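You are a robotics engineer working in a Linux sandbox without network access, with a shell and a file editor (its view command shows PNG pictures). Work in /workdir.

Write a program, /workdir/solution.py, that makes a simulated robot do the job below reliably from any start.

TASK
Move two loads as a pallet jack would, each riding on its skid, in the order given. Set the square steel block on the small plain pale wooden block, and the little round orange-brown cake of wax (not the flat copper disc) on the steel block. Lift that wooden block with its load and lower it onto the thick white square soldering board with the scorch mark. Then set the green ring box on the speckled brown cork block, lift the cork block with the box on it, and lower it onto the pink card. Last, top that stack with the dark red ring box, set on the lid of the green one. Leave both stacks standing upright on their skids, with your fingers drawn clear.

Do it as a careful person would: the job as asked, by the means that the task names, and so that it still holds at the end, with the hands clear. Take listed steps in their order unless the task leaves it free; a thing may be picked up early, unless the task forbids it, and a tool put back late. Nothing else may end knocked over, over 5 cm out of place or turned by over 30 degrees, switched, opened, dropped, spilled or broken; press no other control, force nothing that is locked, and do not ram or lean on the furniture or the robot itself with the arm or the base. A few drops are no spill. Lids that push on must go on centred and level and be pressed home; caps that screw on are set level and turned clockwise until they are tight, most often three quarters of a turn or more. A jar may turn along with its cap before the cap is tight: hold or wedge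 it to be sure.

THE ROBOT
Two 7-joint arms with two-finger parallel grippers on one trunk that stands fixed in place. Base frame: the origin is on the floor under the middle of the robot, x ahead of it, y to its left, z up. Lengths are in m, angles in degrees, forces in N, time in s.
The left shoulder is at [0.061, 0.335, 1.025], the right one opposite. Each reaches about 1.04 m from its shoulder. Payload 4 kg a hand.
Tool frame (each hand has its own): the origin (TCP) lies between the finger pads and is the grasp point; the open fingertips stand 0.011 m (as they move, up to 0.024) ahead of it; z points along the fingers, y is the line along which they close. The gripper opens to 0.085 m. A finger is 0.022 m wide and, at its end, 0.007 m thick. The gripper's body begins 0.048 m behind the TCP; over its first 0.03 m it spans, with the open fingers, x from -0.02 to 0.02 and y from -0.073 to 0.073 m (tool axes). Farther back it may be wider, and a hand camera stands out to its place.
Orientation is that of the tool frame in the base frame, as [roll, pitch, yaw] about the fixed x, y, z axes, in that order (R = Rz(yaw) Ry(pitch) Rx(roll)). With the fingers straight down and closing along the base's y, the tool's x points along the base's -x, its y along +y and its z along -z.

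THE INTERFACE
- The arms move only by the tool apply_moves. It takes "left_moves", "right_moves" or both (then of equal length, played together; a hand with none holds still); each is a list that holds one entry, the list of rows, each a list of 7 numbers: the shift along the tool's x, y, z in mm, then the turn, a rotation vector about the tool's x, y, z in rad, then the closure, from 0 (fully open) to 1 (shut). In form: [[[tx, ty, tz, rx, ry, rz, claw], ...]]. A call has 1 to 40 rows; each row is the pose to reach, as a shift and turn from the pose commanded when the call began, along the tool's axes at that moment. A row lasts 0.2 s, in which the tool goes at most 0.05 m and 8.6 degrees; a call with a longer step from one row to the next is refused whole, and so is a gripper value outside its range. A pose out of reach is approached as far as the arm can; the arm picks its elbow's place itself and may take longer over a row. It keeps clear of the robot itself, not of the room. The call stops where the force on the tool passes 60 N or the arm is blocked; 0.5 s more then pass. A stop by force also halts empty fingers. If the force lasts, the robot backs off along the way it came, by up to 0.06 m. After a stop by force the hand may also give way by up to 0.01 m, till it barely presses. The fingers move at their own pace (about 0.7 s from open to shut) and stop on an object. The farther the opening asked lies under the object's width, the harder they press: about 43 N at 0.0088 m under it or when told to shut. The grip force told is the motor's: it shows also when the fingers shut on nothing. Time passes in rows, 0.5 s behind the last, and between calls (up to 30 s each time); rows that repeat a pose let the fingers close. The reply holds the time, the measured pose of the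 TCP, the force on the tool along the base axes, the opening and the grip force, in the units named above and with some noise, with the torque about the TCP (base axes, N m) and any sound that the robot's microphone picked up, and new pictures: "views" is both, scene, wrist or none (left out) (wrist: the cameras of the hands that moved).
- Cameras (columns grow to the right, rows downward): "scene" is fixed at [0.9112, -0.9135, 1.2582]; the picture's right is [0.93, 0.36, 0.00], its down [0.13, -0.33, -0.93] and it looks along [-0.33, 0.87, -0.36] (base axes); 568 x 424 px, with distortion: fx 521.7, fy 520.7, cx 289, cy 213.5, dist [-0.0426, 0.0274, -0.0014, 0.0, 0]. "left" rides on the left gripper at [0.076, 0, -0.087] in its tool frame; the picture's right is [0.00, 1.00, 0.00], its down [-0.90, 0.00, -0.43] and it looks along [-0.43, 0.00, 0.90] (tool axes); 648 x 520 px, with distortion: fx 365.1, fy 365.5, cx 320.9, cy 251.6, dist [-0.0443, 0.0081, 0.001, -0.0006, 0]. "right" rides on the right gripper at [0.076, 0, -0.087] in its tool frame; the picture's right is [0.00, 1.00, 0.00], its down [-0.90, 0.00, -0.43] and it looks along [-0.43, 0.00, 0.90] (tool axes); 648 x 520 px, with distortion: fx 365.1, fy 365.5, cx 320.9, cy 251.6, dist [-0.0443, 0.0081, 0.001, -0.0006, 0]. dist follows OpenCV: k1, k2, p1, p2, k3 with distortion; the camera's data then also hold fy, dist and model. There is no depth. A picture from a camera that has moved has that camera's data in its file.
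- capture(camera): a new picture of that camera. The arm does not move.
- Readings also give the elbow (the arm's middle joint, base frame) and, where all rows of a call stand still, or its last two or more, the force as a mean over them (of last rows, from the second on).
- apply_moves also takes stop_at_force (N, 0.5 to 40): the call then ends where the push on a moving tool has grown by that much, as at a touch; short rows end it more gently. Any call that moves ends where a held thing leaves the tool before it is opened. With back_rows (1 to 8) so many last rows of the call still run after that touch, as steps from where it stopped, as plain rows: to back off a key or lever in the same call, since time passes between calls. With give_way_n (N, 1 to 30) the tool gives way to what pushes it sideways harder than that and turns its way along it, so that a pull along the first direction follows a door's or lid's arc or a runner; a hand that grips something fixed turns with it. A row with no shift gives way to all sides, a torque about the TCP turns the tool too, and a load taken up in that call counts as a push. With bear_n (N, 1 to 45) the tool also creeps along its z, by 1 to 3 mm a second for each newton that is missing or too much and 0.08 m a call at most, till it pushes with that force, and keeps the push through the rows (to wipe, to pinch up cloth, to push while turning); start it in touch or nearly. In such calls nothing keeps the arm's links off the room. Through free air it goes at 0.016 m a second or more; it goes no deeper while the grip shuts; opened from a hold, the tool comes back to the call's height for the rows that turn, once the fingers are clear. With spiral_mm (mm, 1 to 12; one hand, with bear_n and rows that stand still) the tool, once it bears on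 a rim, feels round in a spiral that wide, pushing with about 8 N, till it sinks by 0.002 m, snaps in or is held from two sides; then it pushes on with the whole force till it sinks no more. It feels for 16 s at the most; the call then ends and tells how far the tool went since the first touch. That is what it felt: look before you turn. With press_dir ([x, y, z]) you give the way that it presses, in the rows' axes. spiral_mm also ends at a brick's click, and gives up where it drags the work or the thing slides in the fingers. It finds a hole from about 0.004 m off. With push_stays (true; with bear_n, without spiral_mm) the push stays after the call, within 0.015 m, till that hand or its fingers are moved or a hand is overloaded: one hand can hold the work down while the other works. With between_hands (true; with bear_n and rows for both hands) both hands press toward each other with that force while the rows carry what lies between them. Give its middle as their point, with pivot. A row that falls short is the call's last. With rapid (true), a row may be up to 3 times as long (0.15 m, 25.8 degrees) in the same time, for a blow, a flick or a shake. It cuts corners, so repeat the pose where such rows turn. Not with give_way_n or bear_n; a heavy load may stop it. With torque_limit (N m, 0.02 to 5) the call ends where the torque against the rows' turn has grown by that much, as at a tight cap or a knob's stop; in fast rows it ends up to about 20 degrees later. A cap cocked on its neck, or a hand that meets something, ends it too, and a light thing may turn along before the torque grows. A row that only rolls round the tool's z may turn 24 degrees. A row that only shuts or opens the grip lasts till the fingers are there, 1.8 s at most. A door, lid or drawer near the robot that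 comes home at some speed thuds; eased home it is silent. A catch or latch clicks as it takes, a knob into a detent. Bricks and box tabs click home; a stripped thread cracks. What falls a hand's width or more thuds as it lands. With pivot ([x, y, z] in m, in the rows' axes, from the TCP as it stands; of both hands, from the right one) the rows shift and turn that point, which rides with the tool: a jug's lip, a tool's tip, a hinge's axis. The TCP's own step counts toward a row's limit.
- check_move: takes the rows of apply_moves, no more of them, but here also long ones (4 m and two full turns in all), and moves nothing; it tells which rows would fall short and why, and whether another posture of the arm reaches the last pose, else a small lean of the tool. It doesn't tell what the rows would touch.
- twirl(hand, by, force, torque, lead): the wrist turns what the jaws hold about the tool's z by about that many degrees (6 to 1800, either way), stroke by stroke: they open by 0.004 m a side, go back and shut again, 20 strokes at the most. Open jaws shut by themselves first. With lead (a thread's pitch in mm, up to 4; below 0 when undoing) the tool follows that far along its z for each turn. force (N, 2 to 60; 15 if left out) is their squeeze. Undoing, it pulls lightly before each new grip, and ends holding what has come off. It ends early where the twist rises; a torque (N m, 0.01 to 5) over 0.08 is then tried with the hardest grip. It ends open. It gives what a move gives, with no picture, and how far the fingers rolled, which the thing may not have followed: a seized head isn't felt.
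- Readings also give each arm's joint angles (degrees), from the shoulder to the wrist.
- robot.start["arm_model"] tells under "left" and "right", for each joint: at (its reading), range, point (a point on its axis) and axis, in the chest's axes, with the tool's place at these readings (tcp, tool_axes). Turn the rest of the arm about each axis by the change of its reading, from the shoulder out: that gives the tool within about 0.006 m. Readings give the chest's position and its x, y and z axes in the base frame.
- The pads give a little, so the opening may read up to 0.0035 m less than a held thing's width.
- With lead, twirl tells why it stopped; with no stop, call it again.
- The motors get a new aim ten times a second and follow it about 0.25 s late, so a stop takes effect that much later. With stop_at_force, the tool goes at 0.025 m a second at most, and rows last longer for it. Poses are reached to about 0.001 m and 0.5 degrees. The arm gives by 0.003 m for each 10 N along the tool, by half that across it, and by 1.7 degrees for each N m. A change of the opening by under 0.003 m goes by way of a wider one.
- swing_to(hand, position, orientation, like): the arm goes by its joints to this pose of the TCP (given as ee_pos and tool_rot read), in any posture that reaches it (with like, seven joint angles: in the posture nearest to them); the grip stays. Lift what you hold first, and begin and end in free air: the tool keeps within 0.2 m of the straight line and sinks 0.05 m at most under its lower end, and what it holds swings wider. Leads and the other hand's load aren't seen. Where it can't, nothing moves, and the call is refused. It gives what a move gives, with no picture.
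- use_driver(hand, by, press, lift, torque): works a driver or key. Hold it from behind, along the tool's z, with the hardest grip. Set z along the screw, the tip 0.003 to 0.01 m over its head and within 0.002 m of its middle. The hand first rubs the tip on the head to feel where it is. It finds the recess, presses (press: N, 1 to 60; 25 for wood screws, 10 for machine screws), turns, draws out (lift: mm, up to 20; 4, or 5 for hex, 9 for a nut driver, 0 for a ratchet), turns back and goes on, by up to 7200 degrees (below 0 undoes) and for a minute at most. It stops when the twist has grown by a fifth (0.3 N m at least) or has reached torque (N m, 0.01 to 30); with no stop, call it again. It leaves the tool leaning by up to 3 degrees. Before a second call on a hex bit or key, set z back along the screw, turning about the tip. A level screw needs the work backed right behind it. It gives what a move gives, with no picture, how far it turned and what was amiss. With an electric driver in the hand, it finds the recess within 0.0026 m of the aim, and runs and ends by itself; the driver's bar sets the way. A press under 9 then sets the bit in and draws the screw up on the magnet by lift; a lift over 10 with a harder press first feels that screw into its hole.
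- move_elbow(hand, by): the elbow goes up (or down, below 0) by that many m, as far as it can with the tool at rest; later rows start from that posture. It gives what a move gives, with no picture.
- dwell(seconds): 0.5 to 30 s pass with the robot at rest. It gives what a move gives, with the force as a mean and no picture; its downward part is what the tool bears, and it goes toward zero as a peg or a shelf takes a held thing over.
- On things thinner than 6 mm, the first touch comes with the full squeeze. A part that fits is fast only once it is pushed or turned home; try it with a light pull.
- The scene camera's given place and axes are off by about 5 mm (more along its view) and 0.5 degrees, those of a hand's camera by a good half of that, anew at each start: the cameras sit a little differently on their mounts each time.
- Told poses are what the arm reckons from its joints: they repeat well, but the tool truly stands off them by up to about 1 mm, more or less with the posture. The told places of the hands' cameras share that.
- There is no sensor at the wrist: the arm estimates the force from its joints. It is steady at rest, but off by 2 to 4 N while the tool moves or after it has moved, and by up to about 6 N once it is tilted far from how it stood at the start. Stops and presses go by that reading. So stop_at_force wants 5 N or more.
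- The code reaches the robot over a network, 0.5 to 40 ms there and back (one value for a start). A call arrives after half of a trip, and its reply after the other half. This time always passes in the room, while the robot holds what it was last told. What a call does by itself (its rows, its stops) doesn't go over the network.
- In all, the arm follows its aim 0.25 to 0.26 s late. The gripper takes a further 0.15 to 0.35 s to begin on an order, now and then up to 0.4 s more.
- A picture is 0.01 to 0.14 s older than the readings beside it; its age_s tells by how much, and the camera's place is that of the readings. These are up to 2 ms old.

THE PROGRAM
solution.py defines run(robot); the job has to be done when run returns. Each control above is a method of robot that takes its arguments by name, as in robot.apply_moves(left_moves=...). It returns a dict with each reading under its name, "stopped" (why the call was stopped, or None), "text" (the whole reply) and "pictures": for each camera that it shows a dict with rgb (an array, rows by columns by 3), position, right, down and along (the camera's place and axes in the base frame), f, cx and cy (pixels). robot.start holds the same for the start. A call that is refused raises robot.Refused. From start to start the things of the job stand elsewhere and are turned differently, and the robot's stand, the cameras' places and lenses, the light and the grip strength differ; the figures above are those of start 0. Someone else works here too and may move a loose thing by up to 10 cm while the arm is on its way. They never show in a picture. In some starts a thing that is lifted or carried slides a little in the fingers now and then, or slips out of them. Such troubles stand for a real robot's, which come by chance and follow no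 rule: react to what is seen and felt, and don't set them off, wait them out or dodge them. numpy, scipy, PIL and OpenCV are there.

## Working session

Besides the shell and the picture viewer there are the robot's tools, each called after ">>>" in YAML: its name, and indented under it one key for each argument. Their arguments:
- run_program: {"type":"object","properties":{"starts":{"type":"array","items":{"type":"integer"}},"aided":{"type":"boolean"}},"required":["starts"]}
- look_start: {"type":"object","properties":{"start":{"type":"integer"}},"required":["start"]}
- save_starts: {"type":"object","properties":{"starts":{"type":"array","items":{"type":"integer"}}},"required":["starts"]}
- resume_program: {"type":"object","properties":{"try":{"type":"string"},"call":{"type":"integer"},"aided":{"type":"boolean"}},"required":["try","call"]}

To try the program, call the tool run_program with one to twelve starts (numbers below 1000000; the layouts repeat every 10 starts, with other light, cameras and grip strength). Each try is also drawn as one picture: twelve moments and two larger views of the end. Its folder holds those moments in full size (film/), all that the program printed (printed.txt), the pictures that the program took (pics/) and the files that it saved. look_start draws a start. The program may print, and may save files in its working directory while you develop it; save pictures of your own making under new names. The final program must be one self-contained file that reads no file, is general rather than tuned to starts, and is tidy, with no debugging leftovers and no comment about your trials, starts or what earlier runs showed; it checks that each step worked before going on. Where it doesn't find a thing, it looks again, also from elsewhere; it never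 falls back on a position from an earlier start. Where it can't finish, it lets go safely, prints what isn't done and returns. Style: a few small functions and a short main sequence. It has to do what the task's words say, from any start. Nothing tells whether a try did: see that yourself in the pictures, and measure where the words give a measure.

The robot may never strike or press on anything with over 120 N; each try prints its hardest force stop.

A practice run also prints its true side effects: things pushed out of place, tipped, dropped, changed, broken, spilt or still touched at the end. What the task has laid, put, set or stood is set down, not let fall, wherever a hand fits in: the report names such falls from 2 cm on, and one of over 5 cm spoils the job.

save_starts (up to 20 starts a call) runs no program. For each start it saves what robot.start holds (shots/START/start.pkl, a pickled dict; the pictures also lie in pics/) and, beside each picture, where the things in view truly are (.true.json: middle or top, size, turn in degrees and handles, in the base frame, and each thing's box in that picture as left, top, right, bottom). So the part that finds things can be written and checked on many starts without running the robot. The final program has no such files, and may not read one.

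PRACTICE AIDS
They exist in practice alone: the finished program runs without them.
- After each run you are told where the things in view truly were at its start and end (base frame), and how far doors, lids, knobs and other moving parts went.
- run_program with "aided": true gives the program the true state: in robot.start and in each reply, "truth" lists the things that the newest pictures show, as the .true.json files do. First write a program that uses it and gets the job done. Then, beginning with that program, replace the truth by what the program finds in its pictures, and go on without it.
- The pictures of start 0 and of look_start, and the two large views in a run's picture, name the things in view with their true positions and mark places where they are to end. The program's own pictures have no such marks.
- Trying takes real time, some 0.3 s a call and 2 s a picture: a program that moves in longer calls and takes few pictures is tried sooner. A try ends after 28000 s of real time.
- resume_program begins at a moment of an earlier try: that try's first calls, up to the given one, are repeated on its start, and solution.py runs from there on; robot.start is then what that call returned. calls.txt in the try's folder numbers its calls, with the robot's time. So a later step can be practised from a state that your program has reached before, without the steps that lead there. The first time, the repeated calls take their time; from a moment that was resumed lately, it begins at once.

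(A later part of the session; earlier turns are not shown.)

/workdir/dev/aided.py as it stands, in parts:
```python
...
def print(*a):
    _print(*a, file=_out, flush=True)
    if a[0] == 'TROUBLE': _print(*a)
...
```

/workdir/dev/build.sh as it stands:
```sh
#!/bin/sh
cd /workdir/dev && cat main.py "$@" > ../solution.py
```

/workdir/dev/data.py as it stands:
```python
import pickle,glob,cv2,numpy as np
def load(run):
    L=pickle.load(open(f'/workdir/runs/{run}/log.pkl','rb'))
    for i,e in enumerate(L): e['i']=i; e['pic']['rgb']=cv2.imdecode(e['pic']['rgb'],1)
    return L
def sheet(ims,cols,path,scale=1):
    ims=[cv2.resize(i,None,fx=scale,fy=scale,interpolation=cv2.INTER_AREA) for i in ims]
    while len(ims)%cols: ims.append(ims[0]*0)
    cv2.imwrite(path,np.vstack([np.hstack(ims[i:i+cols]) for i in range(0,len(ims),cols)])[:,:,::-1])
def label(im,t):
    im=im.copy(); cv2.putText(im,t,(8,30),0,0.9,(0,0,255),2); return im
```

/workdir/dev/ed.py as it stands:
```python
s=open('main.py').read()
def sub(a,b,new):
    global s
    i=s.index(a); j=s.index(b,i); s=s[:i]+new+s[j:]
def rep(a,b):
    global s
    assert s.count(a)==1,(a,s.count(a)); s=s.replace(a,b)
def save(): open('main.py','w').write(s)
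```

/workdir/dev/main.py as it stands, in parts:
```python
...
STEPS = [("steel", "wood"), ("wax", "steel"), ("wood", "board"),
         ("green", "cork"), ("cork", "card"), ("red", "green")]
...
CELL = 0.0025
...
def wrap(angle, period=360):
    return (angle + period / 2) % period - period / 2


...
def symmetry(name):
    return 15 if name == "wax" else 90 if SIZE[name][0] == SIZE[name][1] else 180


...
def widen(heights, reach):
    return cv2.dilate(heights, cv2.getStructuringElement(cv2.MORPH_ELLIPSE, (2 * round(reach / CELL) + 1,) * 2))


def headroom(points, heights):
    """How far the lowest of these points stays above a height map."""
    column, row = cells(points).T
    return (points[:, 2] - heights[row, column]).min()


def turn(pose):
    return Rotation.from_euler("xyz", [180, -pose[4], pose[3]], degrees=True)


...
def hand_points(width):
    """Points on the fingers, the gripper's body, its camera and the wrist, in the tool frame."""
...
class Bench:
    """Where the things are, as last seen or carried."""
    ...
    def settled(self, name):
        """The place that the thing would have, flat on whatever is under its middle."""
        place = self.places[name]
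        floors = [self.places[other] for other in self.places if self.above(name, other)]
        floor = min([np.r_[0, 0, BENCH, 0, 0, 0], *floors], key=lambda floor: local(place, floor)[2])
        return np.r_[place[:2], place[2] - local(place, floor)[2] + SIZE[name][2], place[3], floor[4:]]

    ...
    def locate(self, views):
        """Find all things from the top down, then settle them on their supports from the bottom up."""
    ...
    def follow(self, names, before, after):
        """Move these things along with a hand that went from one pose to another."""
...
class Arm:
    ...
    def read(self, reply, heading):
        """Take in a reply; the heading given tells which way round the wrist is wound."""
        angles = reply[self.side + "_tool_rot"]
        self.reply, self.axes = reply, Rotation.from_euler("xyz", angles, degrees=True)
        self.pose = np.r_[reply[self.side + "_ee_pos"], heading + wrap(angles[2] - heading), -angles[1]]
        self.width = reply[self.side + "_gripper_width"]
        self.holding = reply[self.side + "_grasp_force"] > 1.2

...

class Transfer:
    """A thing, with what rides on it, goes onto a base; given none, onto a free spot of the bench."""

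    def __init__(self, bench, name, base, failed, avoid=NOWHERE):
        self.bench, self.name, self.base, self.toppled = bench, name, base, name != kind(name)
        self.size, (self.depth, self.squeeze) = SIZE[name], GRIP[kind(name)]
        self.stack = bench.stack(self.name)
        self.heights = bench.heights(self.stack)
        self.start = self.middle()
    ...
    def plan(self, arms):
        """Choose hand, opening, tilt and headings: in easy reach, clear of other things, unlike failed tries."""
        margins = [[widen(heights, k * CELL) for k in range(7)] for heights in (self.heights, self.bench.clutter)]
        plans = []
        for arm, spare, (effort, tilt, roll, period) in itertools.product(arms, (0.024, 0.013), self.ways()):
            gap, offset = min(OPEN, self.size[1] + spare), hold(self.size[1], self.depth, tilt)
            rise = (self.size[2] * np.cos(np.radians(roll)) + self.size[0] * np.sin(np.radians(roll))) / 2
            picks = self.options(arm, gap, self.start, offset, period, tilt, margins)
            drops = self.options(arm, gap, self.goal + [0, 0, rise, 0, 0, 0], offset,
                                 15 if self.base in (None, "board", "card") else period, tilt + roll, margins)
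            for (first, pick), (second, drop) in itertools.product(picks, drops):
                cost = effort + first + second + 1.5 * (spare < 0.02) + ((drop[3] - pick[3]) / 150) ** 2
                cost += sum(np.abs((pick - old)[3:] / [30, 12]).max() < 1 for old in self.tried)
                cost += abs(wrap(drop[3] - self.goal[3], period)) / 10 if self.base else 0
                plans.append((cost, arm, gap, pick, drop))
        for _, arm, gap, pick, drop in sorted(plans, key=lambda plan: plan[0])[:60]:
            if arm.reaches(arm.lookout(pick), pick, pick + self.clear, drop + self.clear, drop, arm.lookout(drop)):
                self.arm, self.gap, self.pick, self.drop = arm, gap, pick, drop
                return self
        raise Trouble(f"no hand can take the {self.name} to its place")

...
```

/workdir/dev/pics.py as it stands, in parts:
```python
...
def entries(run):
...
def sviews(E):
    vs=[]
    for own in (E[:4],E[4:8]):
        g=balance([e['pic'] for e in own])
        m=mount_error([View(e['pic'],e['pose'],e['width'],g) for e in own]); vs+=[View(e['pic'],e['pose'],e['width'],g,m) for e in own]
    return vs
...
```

```bash
cd /workdir/dev; cat common.py | head -20; cat > t57.py <<'EOF'
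from pics import *
import copy, sys, inspect, textwrap
import main as M
from multiprocessing import Pool
class A(Arm):
    def __init__(s,side): s.side,s.sign=side,1 if side=='left' else -1
    def reaches(s,*p): return True
src=open('main.py').read()
def variant(div):
    g={}; exec(src.replace("period)) / 10 if self.base else 0", "period)) / %s if self.base else 0"%div), g); return g
def one(st):
    E=entries('037_start%d'%st)
    b0=Bench(); b0.locate(sviews(E[:8]))
    out=[]
    for div in (10,5,3):
        g=variant(div); b=g['Bench'](); b.places=copy.deepcopy(b0.places); b.clutter=b0.clutter; b.front=b0.front
        line=[]
        for name,base in STEPS:
            t=g['Transfer'](b,name,base,[]).plan([A('left'),A('right')])
            sk=wrap(t.drop[3]-t.goal[3],symmetry(name))
            hand=turn(t.drop).apply(hand_points(t.gap))+t.drop[:3]
            clr=sum(headroom(hand,widen(t.heights,k*CELL))>=0.001 for k in range(7))
            line.append('%s %s t%d g%d sk%d c%d'%(name,t.arm.side[0],t.pick[4],t.gap*1000,sk,clr))
            b.follow(t.stack,t.pick,t.drop)
            for n in t.stack: b.places[n]=b.settled(n)
        out.append('%d /%d: '%(st,div)+' | '.join(line))
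    return '\n'.join(out)
with Pool(4) as p:
    for o in p.map(one,range(610,620)): print(o); print()
EOF
timeout 560 python t57.py
```

```text
from data import *
import main
from main import *
import time,sys,os,collections
np.set_printoptions(suppress=True,precision=2,linewidth=200)
RUNS=['005_start0']+['006_start%d'%s for s in range(1,10)]+['007_start%d'%s for s in range(20,32)]
def pose_of(e): return np.r_[e['pos'],e['rpy'][2],-e['rpy'][1]]
def mkview(e,off=np.zeros(3)): return View(e['pic'],pose_of(e),e['width'],off)
def tp(n,t): return np.array([t[0],t[1],t[2]+SIZE[n][2],t[3],0,0])
def err(n,p,t): return np.r_[(p[:3]-t[:3])*1000,wrap(p[3]-t[3],symmetry(n)) if n!='wax' else 0]
def offsets(L): return {s:mount_error([mkview(L[i]) for i in idx]) for s,idx in (('left',range(4)),('right',range(4,8)))}
if not os.path.exists('off2.pkl'): pickle.dump({r:offsets(load(r)) for r in RUNS},open('off2.pkl','wb'))
OFF=pickle.load(open('off2.pkl','rb'))
def covers(m,W): return [solid(k,p) for k,p in W.items() if k!=m and p[2]>W[m][2]+0.003]
610 /10: steel l t0 g85 sk0 c7 | wax l t30 g44 sk0 c7 | wood r t35 g85 sk0 c7 | green r t15 g74 sk0 c7 | cork r t20 g85 sk0 c7 | red r t25 g74 sk0 c7
610 /5: steel l t0 g85 sk0 c7 | wax l t30 g44 sk0 c7 | wood r t35 g85 sk0 c7 | green r t15 g74 sk0 c7 | cork r t20 g85 sk0 c7 | red r t25 g74 sk0 c7
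610 /3: steel l t0 g85 sk0 c7 | wax l t30 g44 sk0 c7 | wood r t35 g85 sk0 c7 | green r t15 g74 sk0 c7 | cork r t20 g85 sk0 c7 | red r t25 g74 sk0 c7

611 /10: steel l t5 g85 sk0 c7 | wax l t20 g44 sk0 c7 | wood l t35 g85 sk0 c7 | green r t15 g74 sk0 c7 | cork l t15 g85 sk0 c7 | red r t5 g74 sk0 c7
611 /5: steel l t5 g85 sk0 c7 | wax l t20 g44 sk0 c7 | wood l t35 g85 sk0 c7 | green r t15 g74 sk0 c7 | cork l t15 g85 sk0 c7 | red r t5 g74 sk0 c7
611 /3: steel l t5 g85 sk0 c7 | wax l t20 g44 sk0 c7 | wood l t35 g85 sk0 c7 | green r t15 g74 sk0 c7 | cork l t15 g85 sk0 c7 | red r t5 g74 sk0 c7

612 /10: steel l t0 g85 sk0 c7 | wax l t0 g44 sk0 c7 | wood l t30 g85 sk0 c7 | green r t10 g74 sk0 c7 | cork r t5 g85 sk-30 c7 | red r t5 g74 sk0 c7
612 /5: steel l t0 g85 sk0 c7 | wax l t0 g44 sk0 c7 | wood l t30 g85 sk0 c7 | green r t10 g74 sk0 c7 | cork r t5 g75 sk0 c3 | red r t5 g74 sk0 c7
612 /3: steel l t0 g85 sk0 c7 | wax l t0 g44 sk0 c7 | wood l t30 g85 sk0 c7 | green r t10 g74 sk0 c7 | cork r t5 g75 sk0 c3 | red r t5 g74 sk0 c7

613 /10: steel l t10 g85 sk0 c7 | wax l t15 g44 sk0 c7 | wood l t45 g85 sk0 c7 | green r t10 g74 sk0 c7 | cork r t10 g85 sk0 c7 | red r t15 g74 sk0 c7
613 /5: steel l t10 g85 sk0 c7 | wax l t15 g44 sk0 c7 | wood l t45 g85 sk0 c7 | green r t10 g74 sk0 c7 | cork r t10 g85 sk0 c7 | red r t15 g74 sk0 c7
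613 /3: steel l t10 g85 sk0 c7 | wax l t15 g44 sk0 c7 | wood l t45 g85 sk0 c7 | green r t10 g74 sk0 c7 | cork r t10 g85 sk0 c7 | red r t15 g74 sk0 c7

614 /10: steel l t15 g85 sk0 c7 | wax l t15 g44 sk0 c7 | wood r t50 g85 sk0 c7 | green r t5 g74 sk0 c7 | cork r t10 g85 sk0 c7 | red r t15 g74 sk0 c7
614 /5: steel l t15 g85 sk0 c7 | wax l t15 g44 sk0 c7 | wood r t50 g85 sk0 c7 | green r t5 g74 sk0 c7 | cork r t10 g85 sk0 c7 | red r t15 g74 sk0 c7
614 /3: steel l t15 g85 sk0 c7 | wax l t15 g44 sk0 c7 | wood r t50 g85 sk0 c7 | green r t5 g74 sk0 c7 | cork r t10 g85 sk0 c7 | red r t15 g74 sk0 c7

615 /10: steel l t25 g85 sk0 c7 | wax l t10 g44 sk0 c7 | wood r t35 g85 sk0 c7 | green r t0 g74 sk0 c7 | cork r t20 g85 sk0 c7 | red r t25 g74 sk0 c7
615 /5: steel l t25 g85 sk0 c7 | wax l t10 g44 sk0 c7 | wood r t35 g85 sk0 c7 | green r t0 g74 sk0 c7 | cork r t20 g85 sk0 c7 | red r t25 g74 sk0 c7
615 /3: steel l t25 g85 sk0 c7 | wax l t10 g44 sk0 c7 | wood r t35 g85 sk0 c7 | green r t0 g74 sk0 c7 | cork r t20 g85 sk0 c7 | red r t25 g74 sk0 c7

616 /10: steel l t10 g85 sk0 c7 | wax l t15 g44 sk0 c7 | wood l t30 g85 sk0 c7 | green r t5 g74 sk0 c7 | cork r t0 g85 sk0 c7 | red r t5 g74 sk0 c7
616 /5: steel l t10 g85 sk0 c7 | wax l t15 g44 sk0 c7 | wood l t30 g85 sk0 c7 | green r t5 g74 sk0 c7 | cork r t0 g85 sk0 c7 | red r t5 g74 sk0 c7
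616 /3: steel l t10 g85 sk0 c7 | wax l t15 g44 sk0 c7 | wood l t30 g85 sk0 c7 | green r t5 g74 sk0 c7 | cork r t0 g85 sk0 c7 | red r t5 g74 sk0 c7

617 /10: steel l t5 g85 sk0 c7 | wax l t10 g44 sk0 c7 | wood l t35 g85 sk0 c7 | green r t15 g74 sk0 c7 | cork r t10 g85 sk0 c7 | red r t5 g74 sk0 c7
617 /5: steel l t5 g85 sk0 c7 | wax l t10 g44 sk0 c7 | wood l t35 g85 sk0 c7 | green r t15 g74 sk0 c7 | cork r t10 g85 sk0 c7 | red r t5 g74 sk0 c7
617 /3: steel l t5 g85 sk0 c7 | wax l t10 g44 sk0 c7 | wood l t35 g85 sk0 c7 | green r t15 g74 sk0 c7 | cork r t10 g85 sk0 c7 | red r t5 g74 sk0 c7

618 /10: steel l t10 g85 sk0 c7 | wax l t30 g44 sk0 c7 | wood r t40 g85 sk0 c7 | green r t10 g74 sk0 c7 | cork r t10 g85 sk0 c7 | red r t5 g74 sk0 c7
618 /5: steel l t10 g85 sk0 c7 | wax l t30 g44 sk0 c7 | wood r t40 g85 sk0 c7 | green r t10 g74 sk0 c7 | cork r t10 g85 sk0 c7 | red r t5 g74 sk0 c7
618 /3: steel l t10 g85 sk0 c7 | wax l t30 g44 sk0 c7 | wood r t40 g85 sk0 c7 | green r t10 g74 sk0 c7 | cork r t10 g85 sk0 c7 | red r t5 g74 sk0 c7

619 /10: steel l t25 g85 sk0 c7 | wax l t40 g44 sk0 c7 | wood r t40 g85 sk0 c7 | green r t10 g74 sk0 c7 | cork r t35 g85 sk0 c7 | red r t35 g74 sk0 c7
619 /5: steel l t25 g85 sk0 c7 | wax l t40 g44 sk0 c7 | wood r t40 g85 sk0 c7 | green r t10 g74 sk0 c7 | cork r t35 g85 sk0 c7 | red r t35 g74 sk0 c7
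619 /3: steel l t25 g85 sk0 c7 | wax l t40 g44 sk0 c7 | wood r t40 g85 sk0 c7 | green r t10 g74 sk0 c7 | cork r t35 g85 sk0 c7 | red r t35 g74 sk0 c7
```

```bash
cd /workdir/dev; cat > e95.py <<'EOF'
from ed import *
rep("period)) / 10 if self.base else 0", "period)) / 5 if self.base else 0")
save()
EOF
python e95.py && cp main.py main_v9.py && ./build.sh && cmp main.py ../solution.py && diff main_v8.py main.py; python -c "import ast;ast.parse(open('/workdir/solution.py').read())"
```

```text
693c693
<                 cost += abs(wrap(drop[3] - self.goal[3], period)) / 10 if self.base else 0
---
>                 cost += abs(wrap(drop[3] - self.goal[3], period)) / 5 if self.base else 0
```

>>> run_program:
  starts: [712,722,700,701,702,703,704,705,706,707,708,709]

```text
start 712: the program ran to its end; ended at 325 s after 160 calls; force stops 0; side effects: none; picture: runs/038_start712/film.png
truly, at the start (base frame, m): steel bench block middle [0.505, 0.395, 0.862], turned -87.0 degrees; wooden block middle [0.604, 0.352, 0.861], turned -103.0 degrees; beeswax cake middle [0.498, 0.246, 0.86], turned 128.0 degrees; steel bench block top [0.505, 0.395, 0.872], turned -95.0 degrees; soldering board top [0.751, -0.015, 0.868], turned -90.0 degrees; ring box middle [0.577, -0.274, 0.865], turned 155.0 degrees; sanding block middle [0.54, 0.036, 0.868], turned -12.0 degrees; index card middle [0.639, -0.435, 0.854], turned 90.0 degrees; ring box middle [0.548, -0.444, 0.865], turned -126.0 degrees; green ring box lid middle [0.577, -0.274, 0.885], turned to -0.0 degrees (shut 0.0, open 95.0); copper blank middle [0.57, -0.36, 0.854], turned -90.0 degrees; red ring box lid middle [0.548, -0.444, 0.885], turned to -0.0 degrees (shut 0.0, open 95.0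); small cup middle [0.736, 0.182, 0.866], turned -90.0 degrees
truly, at the end (base frame, m): steel bench block middle [0.751, -0.015, 0.893], turned 176.0 degrees; wooden block middle [0.753, -0.016, 0.876], turned 177.0 degrees; beeswax cake middle [0.75, -0.013, 0.91], turned 50.0 degrees; steel bench block top [0.751, -0.015, 0.903], turned 168.0 degrees; soldering board top [0.751, -0.015, 0.868], turned -90.0 degrees; ring box middle [0.639, -0.435, 0.897], turned 90.0 degrees; sanding block middle [0.64, -0.437, 0.87], turned -90.0 degrees; index card middle [0.639, -0.435, 0.854], turned 90.0 degrees; ring box middle [0.639, -0.435, 0.933], turned -90.0 degrees; green ring box lid middle [0.639, -0.435, 0.917], turned to -0.0 degrees (shut 0.0, open 95.0); red ring box lid middle [0.639, -0.435, 0.953], turned to -0.0 degrees (shut 0.0, open 95.0); copper blank middle [0.57, -0.36, 0.854], turned -90.0 degrees; copper tongs middle [0.541, -0.595, 0.858], turned -90.0 degrees; tongs leg middle [0.56, -0.589, 0.858], turned to -0.0 degrees (shut 0.0, open 10.0); bottle cap middle [0.7, -0.655, 0.979], turned -90.0 degrees; cleaning solution bottle middle [0.7, -0.655, 0.918], turned -90.0 degrees
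truly, parts that move: green ring box lid turns from 0 (shut) to 95 (open) degrees: -0 at the start, -0 to -0 on the way, -0 at the end; red ring box lid turns from 0 (shut) to 95 (open) degrees: -0 at the start, -0 to -0 on the way, -0 at the end; tongs leg turns from 0 (shut) to 10 (open) degrees: -0 at the start, -0 to -0 on the way, -0 at the end; findings box catch turns from 0 (shut) to 80 (open) degrees: -0 at the start, -0 to -0 on the way, -0 at the end; gas slider slides from 0 (shut) to 8 (open) mm: 0 at the start, 0 to 0 on the way, 0 at the end
Both stacks stand in place.

start 722: the program ran to its end; ended at 361 s after 183 calls; force stops 0; side effects: none; picture: runs/038_start722/film.png
truly, at the start (base frame, m): steel bench block middle [0.505, 0.395, 0.862], turned -87.0 degrees; wooden block middle [0.604, 0.352, 0.861], turned -103.0 degrees; beeswax cake middle [0.498, 0.246, 0.86], turned 128.0 degrees; steel bench block top [0.505, 0.395, 0.872], turned -95.0 degrees; soldering board top [0.751, -0.015, 0.868], turned -90.0 degrees; ring box middle [0.577, -0.274, 0.865], turned 155.0 degrees; sanding block middle [0.54, 0.036, 0.868], turned -12.0 degrees; index card middle [0.639, -0.435, 0.854], turned 90.0 degrees; ring box middle [0.548, -0.444, 0.865], turned -126.0 degrees; green ring box lid middle [0.577, -0.274, 0.885], turned to -0.0 degrees (shut 0.0, open 95.0); copper blank middle [0.57, -0.36, 0.854], turned -90.0 degrees; red ring box lid middle [0.548, -0.444, 0.885], turned to -0.0 degrees (shut 0.0, open 95.0); small cup middle [0.736, 0.182, 0.866], turned -90.0 degrees; polishing point middle [0.759, 0.15, 0.86], turned -82.0 degrees; slate tile middle [0.742, -0.028, 0.855], turned -96.0 degrees
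truly, at the end (base frame, m): steel bench block middle [0.752, -0.016, 0.893], turned 176.0 degrees; wooden block middle [0.751, -0.015, 0.876], turned 176.0 degrees; beeswax cake middle [0.751, -0.015, 0.91], turned 50.0 degrees; steel bench block top [0.752, -0.016, 0.903], turned 168.0 degrees; soldering board top [0.751, -0.015, 0.868], turned -90.0 degrees; ring box middle [0.641, -0.434, 0.897], turned 90.0 degrees; sanding block middle [0.64, -0.434, 0.87], turned -90.0 degrees; index card middle [0.639, -0.435, 0.854], turned 90.0 degrees; ring box middle [0.641, -0.434, 0.933], turned -90.0 degrees; green ring box lid middle [0.641, -0.434, 0.917], turned to -0.0 degrees (shut 0.0, open 95.0); red ring box lid middle [0.641, -0.434, 0.953], turned to -0.0 degrees (shut 0.0, open 95.0); copper blank middle [0.57, -0.36, 0.854], turned -90.0 degrees; copper tongs middle [0.541, -0.595, 0.858], turned -90.0 degrees; tongs leg middle [0.56, -0.589, 0.858], turned to -0.0 degrees (shut 0.0, open 10.0); bottle cap middle [0.7, -0.655, 0.979], turned -90.0 degrees; quench bowl middle [0.76, -0.39, 0.878], turned -90.0 degrees
truly, parts that move: green ring box lid turns from 0 (shut) to 95 (open) degrees: -0 at the start, -0 to -0 on the way, -0 at the end; red ring box lid turns from 0 (shut) to 95 (open) degrees: -0 at the start, -0 to -0 on the way, -0 at the end; tongs leg turns from 0 (shut) to 10 (open) degrees: -0 at the start, -0 to -0 on the way, -0 at the end; findings box catch turns from 0 (shut) to 80 (open) degrees: -0 at the start, -0 to -0 on the way, -0 at the end; igniter button slides from 0 (shut) to 5 (open) mm: -0 at the start, -0 to -0 on the way, -0 at the end
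Looking again: the steel is not as it should be.
Both stacks stand in place.

start 700: the program ran to its end; ended at 323 s after 161 calls; force stops 0; side effects: none; picture: runs/038_start700/film.png
truly, at the start (base frame, m): steel bench block middle [0.587, 0.345, 0.862], turned 95.0 degrees; wooden block middle [0.591, 0.185, 0.861], turned -126.0 degrees; beeswax cake middle [0.822, 0.195, 0.86], turned -64.0 degrees; steel bench block top [0.587, 0.345, 0.872], turned 87.0 degrees; soldering board top [0.801, -0.065, 0.868], turned -90.0 degrees; ring box middle [0.6, -0.149, 0.865], turned 140.0 degrees; sanding block middle [0.599, 0.03, 0.868], turned 23.0 degrees; index card middle [0.78, -0.305, 0.854], turned -3.0 degrees; ring box middle [0.615, -0.457, 0.865], turned 159.0 degrees; green ring box lid middle [0.6, -0.149, 0.885], turned to -0.0 degrees (shut 0.0, open 95.0)
truly, at the end (base frame, m): steel bench block middle [0.802, -0.065, 0.893], turned -5.0 degrees; wooden block middle [0.801, -0.065, 0.876], turned 176.0 degrees; beeswax cake middle [0.802, -0.064, 0.91], turned -128.0 degrees; steel bench block top [0.802, -0.065, 0.903], turned -13.0 degrees; soldering board top [0.801, -0.065, 0.868], turned -90.0 degrees; ring box middle [0.78, -0.304, 0.897], turned 88.0 degrees; sanding block middle [0.779, -0.304, 0.87], turned -2.0 degrees; index card middle [0.78, -0.305, 0.854], turned -3.0 degrees; ring box middle [0.779, -0.304, 0.933], turned 87.0 degrees; green ring box lid middle [0.78, -0.304, 0.917], turned to -0.0 degrees (shut 0.0, open 95.0); copper blank middle [0.62, -0.41, 0.854], turned -90.0 degrees; copper tongs middle [0.591, -0.645, 0.858], turned -90.0 degrees; red ring box lid middle [0.779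, -0.304, 0.953], turned to -0.0 degrees (shut 0.0, open 95.0); tongs leg middle [0.61, -0.639, 0.858], turned to -0.0 degrees (shut 0.0, open 10.0); bottle cap middle [0.75, -0.705, 0.979], turned -90.0 degrees; quench bowl middle [0.81, -0.44, 0.878], turned -90.0 degrees
truly, parts that move: green ring box lid turns from 0 (shut) to 95 (open) degrees: -0 at the start, -0 to -0 on the way, -0 at the end; red ring box lid turns from 0 (shut) to 95 (open) degrees: -0 at the start, -0 to -0 on the way, -0 at the end; tongs leg turns from 0 (shut) to 10 (open) degrees: -0 at the start, -0 to -0 on the way, -0 at the end; findings box catch turns from 0 (shut) to 80 (open) degrees: -0 at the start, -0 to -0 on the way, -0 at the end; findings box lid turns from 0 (shut) to 100 (open) degrees: -0 at the start, -0 to -0 on the way, -0 at the end; gas slider slides from 0 (shut) to 8 (open) mm: 0 at the start, 0 to 0 on the way, 0 at the end; igniter button slides from 0 (shut) to 5 (open) mm: -0 at the start, -0 to -0 on the way, -0 at the end
Both stacks stand in place.

start 701: the program ran to its end; ended at 318 s after 158 calls; force stops 0; side effects: none; picture: runs/038_start701/film.png
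truly, at the start (base frame, m): steel bench block middle [0.542, 0.421, 0.862], turned 130.0 degrees; wooden block middle [0.671, 0.286, 0.861], turned -15.0 degrees; beeswax cake middle [0.825, 0.117, 0.86], turned -161.0 degrees; steel bench block top [0.542, 0.421, 0.872], turned 122.0 degrees; soldering board top [0.751, -0.065, 0.868], turned -90.0 degrees; ring box middle [0.653, -0.371, 0.865], turned 14.0 degrees; sanding block middle [0.53, 0.128, 0.868], turned 82.0 degrees; index card middle [0.553, -0.13, 0.854], turned -26.0 degrees; ring box middle [0.641, -0.508, 0.865], turned 85.0 degrees; green ring box lid middle [0.653, -0.371, 0.885], turned to -0.0 degrees (shut 0.0, open 95.0); copper blank middle [0.57, -0.41, 0.854], turned -90.0 degrees; small cup middle [0.736, 0.132, 0.866], turned -90.0 degrees; polishing point middle [0.759, 0.1, 0.86], turned -82.0 degrees; slate tile middle [0.742, -0.078, 0.855], turned -96.0 degrees; soldering board middle [0.751, -0.065, 0.862], turned -94.0 degrees; red ring box lid middle [0.641, -0.508, 0.885], turned to -0.0 degrees (shut 0.0, open 95.0)
truly, at the end (base frame, m): steel bench block middle [0.748, -0.066, 0.893], turned 87.0 degrees; wooden block middle [0.749, -0.066, 0.876], turned -3.0 degrees; beeswax cake middle [0.747, -0.066, 0.91], turned -149.0 degrees; steel bench block top [0.748, -0.066, 0.903], turned 79.0 degrees; soldering board top [0.751, -0.065, 0.868], turned -90.0 degrees; ring box middle [0.551, -0.129, 0.897], turned 154.0 degrees; sanding block middle [0.553, -0.131, 0.87], turned 154.0 degrees; index card middle [0.553, -0.13, 0.854], turned -26.0 degrees; ring box middle [0.55, -0.13, 0.933], turned 64.0 degrees; green ring box lid middle [0.551, -0.129, 0.917],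 turned to -0.0 degrees (shut 0.0, open 95.0); copper blank middle [0.57, -0.41, 0.854], turned -90.0 degrees; copper tongs middle [0.541, -0.645, 0.858], turned -90.0 degrees; tongs leg middle [0.56, -0.639, 0.858], turned to -0.0 degrees (shut 0.0, open 10.0); bottle cap middle [0.7, -0.705, 0.979], turned -90.0 degrees; quench bowl middle [0.76, -0.44, 0.878], turned -90.0 degrees; red ring box lid middle [0.55, -0.13, 0.953], turned to -0.0 degrees (shut 0.0, open 95.0)
truly, parts that move: green ring box lid turns from 0 (shut) to 95 (open) degrees: -0 at the start, -0 to -0 on the way, -0 at the end; red ring box lid turns from 0 (shut) to 95 (open) degrees: -0 at the start, -0 to -0 on the way, -0 at the end; tongs leg turns from 0 (shut) to 10 (open) degrees: -0 at the start, -0 to -0 on the way, -0 at the end; findings box catch turns from 0 (shut) to 80 (open) degrees: -0 at the start, -0 to -0 on the way, -0 at the end; igniter button slides from 0 (shut) to 5 (open) mm: -0 at the start, -0 to -0 on the way, -0 at the end; findings box lid turns from 0 (shut) to 100 (open) degrees: -0 at the start, -0 to -0 on the way, -0 at the end
Both stacks stand in place.

start 702: the program ran to its end; ended at 327 s after 159 calls; force stops 0; side effects: none; picture: runs/038_start702/film.png
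truly, at the start (base frame, m): steel bench block middle [0.505, 0.395, 0.862], turned -87.0 degrees; wooden block middle [0.604, 0.352, 0.861], turned -103.0 degrees; beeswax cake middle [0.498, 0.246, 0.86], turned 128.0 degrees; steel bench block top [0.505, 0.395, 0.872], turned -95.0 degrees; soldering board top [0.751, -0.015, 0.868], turned -90.0 degrees; ring box middle [0.577, -0.274, 0.865], turned 155.0 degrees; sanding block middle [0.54, 0.036, 0.868], turned -12.0 degrees; index card middle [0.639, -0.435, 0.854], turned 90.0 degrees; ring box middle [0.548, -0.444, 0.865], turned -126.0 degrees; green ring box lid middle [0.577, -0.274, 0.885], turned to -0.0 degrees (shut 0.0, open 95.0); copper blank middle [0.57, -0.36, 0.854], turned -90.0 degrees; red ring box lid middle [0.548, -0.444, 0.885], turned to -0.0 degrees (shut 0.0, open 95.0); small cup middle [0.736, 0.182, 0.866], turned -90.0 degrees; polishing point middle [0.759, 0.15, 0.86], turned -82.0 degrees; soldering board middle [0.751, -0.015, 0.862], turned -94.0 degrees; slate tile middle [0.742, -0.028, 0.855], turned -96.0 degrees
truly, at the end (base frame, m): steel bench block middle [0.751, -0.016, 0.893], turned 176.0 degrees; wooden block middle [0.752, -0.016, 0.876], turned 176.0 degrees; beeswax cake middle [0.751, -0.015, 0.91], turned 50.0 degrees; steel bench block top [0.751, -0.016, 0.903], turned 168.0 degrees; soldering board top [0.751, -0.015, 0.868], turned -90.0 degrees; ring box middle [0.64, -0.435, 0.897], turned 90.0 degrees; sanding block middle [0.639, -0.436, 0.87], turned -90.0 degrees; index card middle [0.639, -0.435, 0.854], turned 90.0 degrees; ring box middle [0.639, -0.435, 0.933], turned -89.0 degrees; green ring box lid middle [0.64, -0.435, 0.917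], turned to -0.0 degrees (shut 0.0, open 95.0); red ring box lid middle [0.639, -0.435, 0.953], turned to -0.0 degrees (shut 0.0, open 95.0); copper blank middle [0.57, -0.36, 0.854], turned -90.0 degrees; copper tongs middle [0.541, -0.595, 0.858], turned -90.0 degrees; tongs leg middle [0.56, -0.589, 0.858], turned to -0.0 degrees (shut 0.0, open 10.0); bottle cap middle [0.7, -0.655, 0.979], turned -90.0 degrees; cleaning solution bottle middle [0.7, -0.655, 0.918], turned -90.0 degrees
truly, parts that move: green ring box lid turns from 0 (shut) to 95 (open) degrees: -0 at the start, -0 to -0 on the way, -0 at the end; red ring box lid turns from 0 (shut) to 95 (open) degrees: -0 at the start, -0 to -0 on the way, -0 at the end; tongs leg turns from 0 (shut) to 10 (open) degrees: -0 at the start, -0 to -0 on the way, -0 at the end; findings box catch turns from 0 (shut) to 80 (open) degrees: -0 at the start, -0 to -0 on the way, -0 at the end; igniter button slides from 0 (shut) to 5 (open) mm: -0 at the start, -0 to -0 on the way, -0 at the end
Both stacks stand in place.

start 703: the program ran to its end; ended at 433 s after 201 calls; force stops 0; side effects: none; picture: runs/038_start703/film.png
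truly, at the start (base frame, m): steel bench block middle [0.574, 0.343, 0.862], turned -47.0 degrees; wooden block middle [0.679, 0.151, 0.861], turned -83.0 degrees; beeswax cake middle [0.707, 0.368, 0.86], turned 177.0 degrees; steel bench block top [0.574, 0.343, 0.872], turned -55.0 degrees; soldering board top [0.801, -0.065, 0.868], turned -90.0 degrees; ring box middle [0.622, -0.185, 0.865], turned -111.0 degrees; sanding block middle [0.577, 0.021, 0.868], turned 77.0 degrees; index card middle [0.71, -0.29, 0.854], turned 0.0 degrees; ring box middle [0.615, -0.339, 0.865], turned -12.0 degrees; green ring box lid middle [0.622, -0.185, 0.885], turned to -0.0 degrees (shut 0.0, open 95.0); red ring box lid middle [0.615, -0.339, 0.885], turned to -0.0 degrees (shut 0.0, open 95.0); copper blank middle [0.62, -0.41, 0.854], turned -90.0 degrees; small cup middle [0.786, 0.132, 0.866], turned -90.0 degrees
truly, at the end (base frame, m): steel bench block middle [0.8, -0.062, 0.893], turned -3.0 degrees; wooden block middle [0.8, -0.064, 0.876], turned -3.0 degrees; beeswax cake middle [0.799, -0.062, 0.91], turned -113.0 degrees; steel bench block top [0.8, -0.062, 0.903], turned -11.0 degrees; soldering board top [0.801, -0.065, 0.868], turned -90.0 degrees; ring box middle [0.71, -0.29, 0.897], turned 180.0 degrees; sanding block middle [0.709, -0.29, 0.87], turned 0.0 degrees; index card middle [0.71, -0.29, 0.854], turned 0.0 degrees; ring box middle [0.71, -0.291, 0.933], turned -91.0 degrees; green ring box lid middle [0.71, -0.29, 0.917], turned to -0.0 degrees (shut 0.0, open 95.0); copper blank middle [0.62, -0.41, 0.854], turned -90.0 degrees; red ring box lid middle [0.71, -0.291, 0.953], turned to -0.0 degrees (shut 0.0, open 95.0); copper tongs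 middle [0.591, -0.645, 0.858], turned -90.0 degrees; tongs leg middle [0.61, -0.639, 0.858], turned to -0.0 degrees (shut 0.0, open 10.0); quench bowl middle [0.81, -0.44, 0.878], turned -90.0 degrees; bottle cap middle [0.75, -0.705, 0.979], turned -90.0 degrees
truly, parts that move: green ring box lid turns from 0 (shut) to 95 (open) degrees: -0 at the start, -0 to -0 on the way, -0 at the end; red ring box lid turns from 0 (shut) to 95 (open) degrees: -0 at the start, -0 to -0 on the way, -0 at the end; tongs leg turns from 0 (shut) to 10 (open) degrees: -0 at the start, -0 to -0 on the way, -0 at the end; findings box catch turns from 0 (shut) to 80 (open) degrees: -0 at the start, -0 to -0 on the way, -0 at the end; findings box lid turns from 0 (shut) to 100 (open) degrees: -0 at the start, -0 to -0 on the way, -0 at the end; gas slider slides from 0 (shut) to 8 (open) mm: 0 at the start, 0 to 0 on the way, 0 at the end
Looking again: the wood is not as it should be.
Looking again: the green is not as it should be.
Both stacks stand in place.

start 704: the program ran to its end; ended at 312 s after 159 calls; force stops 0; side effects: none; picture: runs/038_start704/film.png
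truly, at the start (base frame, m): steel bench block middle [0.722, 0.441, 0.862], turned 94.0 degrees; wooden block middle [0.717, 0.24, 0.861], turned -117.0 degrees; beeswax cake middle [0.634, 0.248, 0.86], turned 2.0 degrees; steel bench block top [0.722, 0.441, 0.872], turned 86.0 degrees; soldering board top [0.801, -0.115, 0.868], turned -90.0 degrees; ring box middle [0.556, -0.189, 0.865], turned -68.0 degrees; sanding block middle [0.588, -0.092, 0.868], turned -172.0 degrees; index card middle [0.692, -0.338, 0.854], turned -172.0 degrees; ring box middle [0.684, -0.447, 0.865], turned 114.0 degrees; green ring box lid middle [0.556, -0.189, 0.885], turned to -0.0 degrees (shut 0.0, open 95.0); copper blank middle [0.62, -0.46, 0.854], turned -90.0 degrees; red ring box lid middle [0.684, -0.447, 0.885], turned to -0.0 degrees (shut 0.0, open 95.0); small cup middle [0.786, 0.082, 0.866], turned -90.0 degrees; slate tile middle [0.792, -0.128, 0.855], turned -96.0 degrees; soldering board middle [0.801, -0.115, 0.862], turned -94.0 degrees
truly, at the end (base frame, m): steel bench block middle [0.8, -0.115, 0.893], turned -5.0 degrees; wooden block middle [0.802, -0.115, 0.876], turned 176.0 degrees; beeswax cake middle [0.8, -0.114, 0.91], turned -64.0 degrees; steel bench block top [0.8, -0.115, 0.903], turned -13.0 degrees; soldering board top [0.801, -0.115, 0.868], turned -90.0 degrees; ring box middle [0.689, -0.337, 0.897], turned -82.0 degrees; sanding block middle [0.692, -0.338, 0.87], turned -172.0 degrees; index card middle [0.692, -0.338, 0.854], turned -172.0 degrees; ring box middle [0.689, -0.337, 0.933], turned 97.0 degrees; green ring box lid middle [0.689, -0.337, 0.917], turned to -0.0 degrees (shut 0.0, open 95.0); red ring box lid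 middle [0.689, -0.337, 0.953], turned to -0.0 degrees (shut 0.0, open 95.0); copper blank middle [0.62, -0.46, 0.854], turned -90.0 degrees; copper tongs middle [0.591, -0.695, 0.858], turned -90.0 degrees; tongs leg middle [0.61, -0.689, 0.858], turned to -0.0 degrees (shut 0.0, open 10.0); quench bowl middle [0.81, -0.49, 0.878], turned -90.0 degrees; bottle cap middle [0.75, -0.755, 0.979], turned -90.0 degrees
truly, parts that move: green ring box lid turns from 0 (shut) to 95 (open) degrees: -0 at the start, -0 to -0 on the way, -0 at the end; red ring box lid turns from 0 (shut) to 95 (open) degrees: -0 at the start, -0 to -0 on the way, -0 at the end; tongs leg turns from 0 (shut) to 10 (open) degrees: -0 at the start, -0 to -0 on the way, -0 at the end; findings box catch turns from 0 (shut) to 80 (open) degrees: -0 at the start, -0 to -0 on the way, -0 at the end; findings box lid turns from 0 (shut) to 100 (open) degrees: -0 at the start, -0 to -0 on the way, -0 at the end; igniter button slides from 0 (shut) to 5 (open) mm: -0 at the start, -0 to -0 on the way, -0 at the end; gas slider slides from 0 (shut) to 8 (open) mm: 0 at the start, 0 to 0 on the way, 0 at the end
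Both stacks stand in place.

start 705: the program ran to its end; ended at 317 s after 158 calls; force stops 0; side effects: none; picture: runs/038_start705/film.png
truly, at the start (base frame, m): steel bench block middle [0.799, 0.216, 0.862], turned 154.0 degrees; wooden block middle [0.631, 0.184, 0.861], turned 43.0 degrees; beeswax cake middle [0.71, 0.338, 0.86], turned 163.0 degrees; steel bench block top [0.799, 0.216, 0.872], turned 146.0 degrees; soldering board top [0.801, -0.065, 0.868], turned -90.0 degrees; ring box middle [0.613, -0.218, 0.865], turned -75.0 degrees; sanding block middle [0.591, -0.113, 0.868], turned 93.0 degrees; index card middle [0.767, -0.328, 0.854], turned -3.0 degrees; ring box middle [0.557, -0.499, 0.865], turned -76.0 degrees; green ring box lid middle [0.613, -0.218, 0.885], turned to -0.0 degrees (shut 0.0, open 95.0); red ring box lid middle [0.557, -0.499, 0.885], turned to -0.0 degrees (shut 0.0, open 95.0)
truly, at the end (base frame, m): steel bench block middle [0.803, -0.067, 0.893], turned 85.0 degrees; wooden block middle [0.802, -0.065, 0.876], turned -5.0 degrees; beeswax cake middle [0.802, -0.068, 0.91], turned 113.0 degrees; steel bench block top [0.803, -0.067, 0.903], turned 77.0 degrees; soldering board top [0.801, -0.065, 0.868], turned -90.0 degrees; ring box middle [0.768, -0.329, 0.897], turned -94.0 degrees; sanding block middle [0.768, -0.328, 0.87], turned -3.0 degrees; index card middle [0.767, -0.328, 0.854], turned -3.0 degrees; ring box middle [0.768, -0.329, 0.933], turned -94.0 degrees; green ring box lid middle [0.768, -0.329, 0.917], turned to -0.0 degrees (shut 0.0, open 95.0); copper blank middle [0.62, -0.41, 0.854], turned -90.0 degrees; red ring box lid middle [0.768, -0.329, 0.953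], turned to -0.0 degrees (shut 0.0, open 95.0); copper tongs middle [0.591, -0.645, 0.858], turned -90.0 degrees; tongs leg middle [0.61, -0.639, 0.858], turned to -0.0 degrees (shut 0.0, open 10.0); bottle cap middle [0.75, -0.705, 0.979], turned -90.0 degrees; quench bowl middle [0.81, -0.44, 0.878], turned -90.0 degrees
truly, parts that move: green ring box lid turns from 0 (shut) to 95 (open) degrees: -0 at the start, -0 to -0 on the way, -0 at the end; red ring box lid turns from 0 (shut) to 95 (open) degrees: -0 at the start, -0 to -0 on the way, -0 at the end; tongs leg turns from 0 (shut) to 10 (open) degrees: -0 at the start, -0 to -0 on the way, -0 at the end; findings box catch turns from 0 (shut) to 80 (open) degrees: -0 at the start, -0 to -0 on the way, -0 at the end; findings box lid turns from 0 (shut) to 100 (open) degrees: -0 at the start, -0 to -0 on the way, -0 at the end; igniter button slides from 0 (shut) to 5 (open) mm: -0 at the start, -0 to -0 on the way, -0 at the end
Both stacks stand in place.

start 706: the program ran to its end; ended at 308 s after 156 calls; force stops 0; side effects: none; picture: runs/038_start706/film.png
truly, at the start (base frame, m): steel bench block middle [0.695, 0.39, 0.862], turned -141.0 degrees; wooden block middle [0.652, 0.225, 0.861], turned 89.0 degrees; beeswax cake middle [0.751, 0.303, 0.86], turned 29.0 degrees; steel bench block top [0.695, 0.39, 0.872], turned -149.0 degrees; soldering board top [0.751, -0.015, 0.868], turned -90.0 degrees; ring box middle [0.519, -0.352, 0.865], turned 65.0 degrees; sanding block middle [0.564, 0.005, 0.868], turned -68.0 degrees; index card middle [0.561, -0.128, 0.856], turned -166.0 degrees; ring box middle [0.653, -0.328, 0.865], turned 153.0 degrees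; green ring box lid middle [0.519, -0.352, 0.885], turned to -0.0 degrees (shut 0.0, open 95.0); copper blank middle [0.57, -0.36, 0.854], turned -90.0 degrees; red ring box lid middle [0.653, -0.328, 0.885], turned to -0.0 degrees (shut 0.0, open 95.0)
truly, at the end (base frame, m): steel bench block middle [0.753, -0.012, 0.893], turned -93.0 degrees; wooden block middle [0.752, -0.014, 0.876], turned 177.0 degrees; beeswax cake middle [0.752, -0.012, 0.91], turned 115.0 degrees; steel bench block top [0.753, -0.012, 0.903], turned -101.0 degrees; soldering board top [0.751, -0.015, 0.868], turned -90.0 degrees; ring box middle [0.559, -0.122, 0.898], turned 13.0 degrees; sanding block middle [0.559, -0.126, 0.872], turned -166.0 degrees; index card middle [0.56, -0.128, 0.856], turned -168.0 degrees; ring box middle [0.559, -0.119, 0.934], turned -167.0 degrees; green ring box lid middle [0.559, -0.121, 0.918], turned to -0.0 degrees (shut 0.0, open 95.0); copper blank middle [0.57, -0.36, 0.854], turned -90.0 degrees; copper tongs middle [0.541, -0.595, 0.858], turned -90.0 degrees; tongs leg middle [0.56, -0.589, 0.858], turned to -0.0 degrees (shut 0.0, open 10.0); bottle cap middle [0.7, -0.655, 0.979], turned -90.0 degrees; cleaning solution bottle middle [0.7, -0.655, 0.918], turned -90.0 degrees; quench bowl middle [0.76, -0.39, 0.878], turned -90.0 degrees
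truly, parts that move: green ring box lid turns from 0 (shut) to 95 (open) degrees: -0 at the start, -0 to -0 on the way, -0 at the end; red ring box lid turns from 0 (shut) to 95 (open) degrees: -0 at the start, -0 to 0.2 on the way, -0 at the end; tongs leg turns from 0 (shut) to 10 (open) degrees: -0 at the start, -0 to -0 on the way, -0 at the end; findings box catch turns from 0 (shut) to 80 (open) degrees: -0 at the start, -0 to -0 on the way, -0 at the end; igniter button slides from 0 (shut) to 5 (open) mm: -0 at the start, -0 to -0 on the way, -0 at the end; findings box lid turns from 0 (shut) to 100 (open) degrees: -0 at the start, -0 to -0 on the way, -0 at the end
Both stacks stand in place.

start 707: the program ran to its end; ended at 361 s after 185 calls; force stops 0; side effects: none; picture: runs/038_start707/film.png
truly, at the start (base frame, m): steel bench block middle [0.523, 0.316, 0.862], turned -170.0 degrees; wooden block middle [0.665, 0.284, 0.861], turned 37.0 degrees; beeswax cake middle [0.655, 0.117, 0.86], turned -17.0 degrees; steel bench block top [0.523, 0.316, 0.872], turned -178.0 degrees; soldering board top [0.751, -0.065, 0.868], turned -90.0 degrees; ring box middle [0.583, -0.007, 0.865], turned -88.0 degrees; sanding block middle [0.544, 0.098, 0.868], turned -152.0 degrees; index card middle [0.651, -0.293, 0.856], turned -160.0 degrees; ring box middle [0.523, -0.095, 0.865], turned 165.0 degrees; green ring box lid middle [0.583, -0.007, 0.885], turned to -0.0 degrees (shut 0.0, open 95.0); red ring box lid middle [0.523, -0.095, 0.885], turned to -0.0 degrees (shut 0.0, open 95.0); copper blank middle [0.57, -0.41, 0.854], turned -90.0 degrees; slate tile middle [0.742, -0.078, 0.855], turned -96.0 degrees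; soldering board middle [0.751, -0.065, 0.862], turned -94.0 degrees; small cup middle [0.736, 0.132, 0.866], turned -90.0 degrees; polishing point middle [0.759, 0.1, 0.86], turned -82.0 degrees
truly, at the end (base frame, m): steel bench block middle [0.752, -0.064, 0.893], turned 176.0 degrees; wooden block middle [0.75, -0.065, 0.876], turned -4.0 degrees; beeswax cake middle [0.752, -0.063, 0.91], turned -50.0 degrees; steel bench block top [0.752, -0.064, 0.903], turned 168.0 degrees; soldering board top [0.751, -0.065, 0.868], turned -90.0 degrees; ring box middle [0.65, -0.293, 0.898], turned -70.0 degrees; sanding block middle [0.649, -0.295, 0.871], turned -161.0 degrees; index card middle [0.651, -0.295, 0.856], turned -162.0 degrees; ring box middle [0.65, -0.292, 0.934], turned -160.0 degrees; green ring box lid middle [0.65, -0.293, 0.918], turned to -0.0 degrees (shut 0.0, open 95.0); red ring box lid middle [0.65, -0.293, 0.954], turned to -0.0 degrees (shut 0.0, open 95.0); copper blank middle [0.57, -0.41, 0.854], turned -90.0 degrees; copper tongs middle [0.541, -0.645, 0.858], turned -90.0 degrees; tongs leg middle [0.56, -0.639, 0.858], turned to -0.0 degrees (shut 0.0, open 10.0); quench bowl middle [0.76, -0.44, 0.878], turned -90.0 degrees
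truly, parts that move: green ring box lid turns from 0 (shut) to 95 (open) degrees: -0 at the start, -0 to -0 on the way, -0 at the end; red ring box lid turns from 0 (shut) to 95 (open) degrees: -0 at the start, -0 to -0 on the way, -0 at the end; findings box catch turns from 0 (shut) to 80 (open) degrees: -0 at the start, -0 to -0 on the way, -0 at the end; findings box lid turns from 0 (shut) to 100 (open) degrees: -0 at the start, -0 to -0 on the way, -0 at the end; tongs leg turns from 0 (shut) to 10 (open) degrees: -0 at the start, -0 to -0 on the way, -0 at the end
Looking again: the steel is not as it should be.
Both stacks stand in place.

start 708: the program ran to its end; ended at 364 s after 183 calls; force stops 0; side effects: none; picture: runs/038_start708/film.png
truly, at the start (base frame, m): steel bench block middle [0.603, 0.445, 0.862], turned -157.0 degrees; wooden block middle [0.67, 0.184, 0.861], turned -110.0 degrees; beeswax cake middle [0.839, 0.364, 0.86], turned 81.0 degrees; steel bench block top [0.603, 0.445, 0.872], turned -165.0 degrees; soldering board top [0.801, -0.065, 0.868], turned -90.0 degrees; ring box middle [0.551, -0.133, 0.865], turned -85.0 degrees; sanding block middle [0.594, -0.015, 0.868], turned 87.0 degrees; index card middle [0.628, -0.492, 0.854], turned 177.0 degrees; ring box middle [0.632, -0.196, 0.865], turned -125.0 degrees; green ring box lid middle [0.551, -0.133, 0.885], turned to -0.0 degrees (shut 0.0, open 95.0); red ring box lid middle [0.632, -0.196, 0.885], turned to -0.0 degrees (shut 0.0, open 95.0); copper blank middle [0.62, -0.41, 0.854], turned -90.0 degrees; small cup middle [0.786, 0.132, 0.866], turned -90.0 degrees
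truly, at the end (base frame, m): steel bench block middle [0.801, -0.063, 0.893], turned 87.0 degrees; wooden block middle [0.8, -0.063, 0.876], turned 176.0 degrees; beeswax cake middle [0.8, -0.062, 0.91], turned 11.0 degrees; steel bench block top [0.801, -0.063, 0.903], turned 79.0 degrees; soldering board top [0.801, -0.065, 0.868], turned -90.0 degrees; ring box middle [0.63, -0.492, 0.897], turned 176.0 degrees; sanding block middle [0.629, -0.493, 0.87], turned -4.0 degrees; index card middle [0.628, -0.492, 0.854], turned 177.0 degrees; ring box middle [0.63, -0.492, 0.933], turned -94.0 degrees; green ring box lid middle [0.63, -0.492, 0.917], turned to -0.0 degrees (shut 0.0, open 95.0); red ring box lid middle [0.63, -0.492, 0.953], turned to -0.0 degrees (shut 0.0, open 95.0); copper blank middle [0.62, -0.41, 0.854], turned -90.0 degrees; copper tongs middle [0.591, -0.645, 0.858], turned -90.0 degrees; tongs leg middle [0.61, -0.639, 0.858], turned to -0.0 degrees (shut 0.0, open 10.0); quench bowl middle [0.81, -0.44, 0.878], turned -90.0 degrees; bottle cap middle [0.75, -0.705, 0.979], turned -90.0 degrees
truly, parts that move: green ring box lid turns from 0 (shut) to 95 (open) degrees: -0 at the start, -0 to -0 on the way, -0 at the end; red ring box lid turns from 0 (shut) to 95 (open) degrees: -0 at the start, -0 to -0 on the way, -0 at the end; tongs leg turns from 0 (shut) to 10 (open) degrees: -0 at the start, -0 to -0 on the way, -0 at the end; findings box catch turns from 0 (shut) to 80 (open) degrees: -0 at the start, -0 to -0 on the way, -0 at the end; findings box lid turns from 0 (shut) to 100 (open) degrees: -0 at the start, -0 to -0 on the way, -0 at the end; igniter button slides from 0 (shut) to 5 (open) mm: -0 at the start, -0 to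 -0 on the way, -0 at the end
Looking again: the wax is not as it should be.
Both stacks stand in place.

start 709: the program ran to its end; ended at 316 s after 160 calls; force stops 0; side effects: none; picture: runs/038_start709/film.png
truly, at the start (base frame, m): steel bench block middle [0.794, 0.258, 0.862], turned 165.0 degrees; wooden block middle [0.627, 0.065, 0.861], turned 54.0 degrees; beeswax cake middle [0.87, 0.139, 0.86], turned -133.0 degrees; steel bench block top [0.794, 0.258, 0.872], turned 157.0 degrees; soldering board top [0.851, -0.115, 0.868], turned -90.0 degrees; ring box middle [0.603, -0.192, 0.865], turned 74.0 degrees; sanding block middle [0.628, -0.047, 0.868], turned 175.0 degrees; index card middle [0.829, -0.348, 0.856], turned -29.0 degrees; ring box middle [0.678, -0.376, 0.865], turned 9.0 degrees; green ring box lid middle [0.603, -0.192, 0.885], turned to -0.0 degrees (shut 0.0, open 95.0); red ring box lid middle [0.678, -0.376, 0.885], turned to -0.0 degrees (shut 0.0, open 95.0)
truly, at the end (base frame, m): steel bench block middle [0.851, -0.114, 0.893], turned 86.0 degrees; wooden block middle [0.85, -0.114, 0.876], turned -4.0 degrees; beeswax cake middle [0.85, -0.114, 0.91], turned 164.0 degrees; steel bench block top [0.851, -0.114, 0.903], turned 78.0 degrees; soldering board top [0.851, -0.115, 0.868], turned -90.0 degrees; ring box middle [0.832, -0.347, 0.898], turned 60.0 degrees; sanding block middle [0.829, -0.349, 0.871], turned 151.0 degrees; index card middle [0.829, -0.349, 0.856], turned -26.0 degrees; ring box middle [0.832, -0.348, 0.934], turned -29.0 degrees; green ring box lid middle [0.832, -0.347, 0.918], turned to -0.0 degrees (shut 0.0, open 95.0); copper blank middle [0.67, -0.46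, 0.854], turned -90.0 degrees; red ring box lid middle [0.833, -0.348, 0.954], turned to -0.0 degrees (shut 0.0, open 95.0); copper tongs middle [0.641, -0.695, 0.858], turned -90.0 degrees; tongs leg middle [0.66, -0.689, 0.858], turned to -0.0 degrees (shut 0.0, open 10.0); quench bowl middle [0.86, -0.49, 0.878], turned -90.0 degrees
truly, parts that move: green ring box lid turns from 0 (shut) to 95 (open) degrees: -0 at the start, -0 to -0 on the way, -0 at the end; red ring box lid turns from 0 (shut) to 95 (open) degrees: -0 at the start, -0 to -0 on the way, -0 at the end; tongs leg turns from 0 (shut) to 10 (open) degrees: -0 at the start, -0 to -0 on the way, -0 at the end; findings box catch turns from 0 (shut) to 80 (open) degrees: -0 at the start, -0 to -0 on the way, -0 at the end; findings box lid turns from 0 (shut) to 100 (open) degrees: -0 at the start, -0 to -0 on the way, -0 at the end; gas slider slides from 0 (shut) to 8 (open) mm: 0 at the start, 0 to 0 on the way, 0 at the end; igniter button slides from 0 (shut) to 5 (open) mm: -0 at the start, -0 to -0 on the way, -0 at the end
Both stacks stand in place.
```

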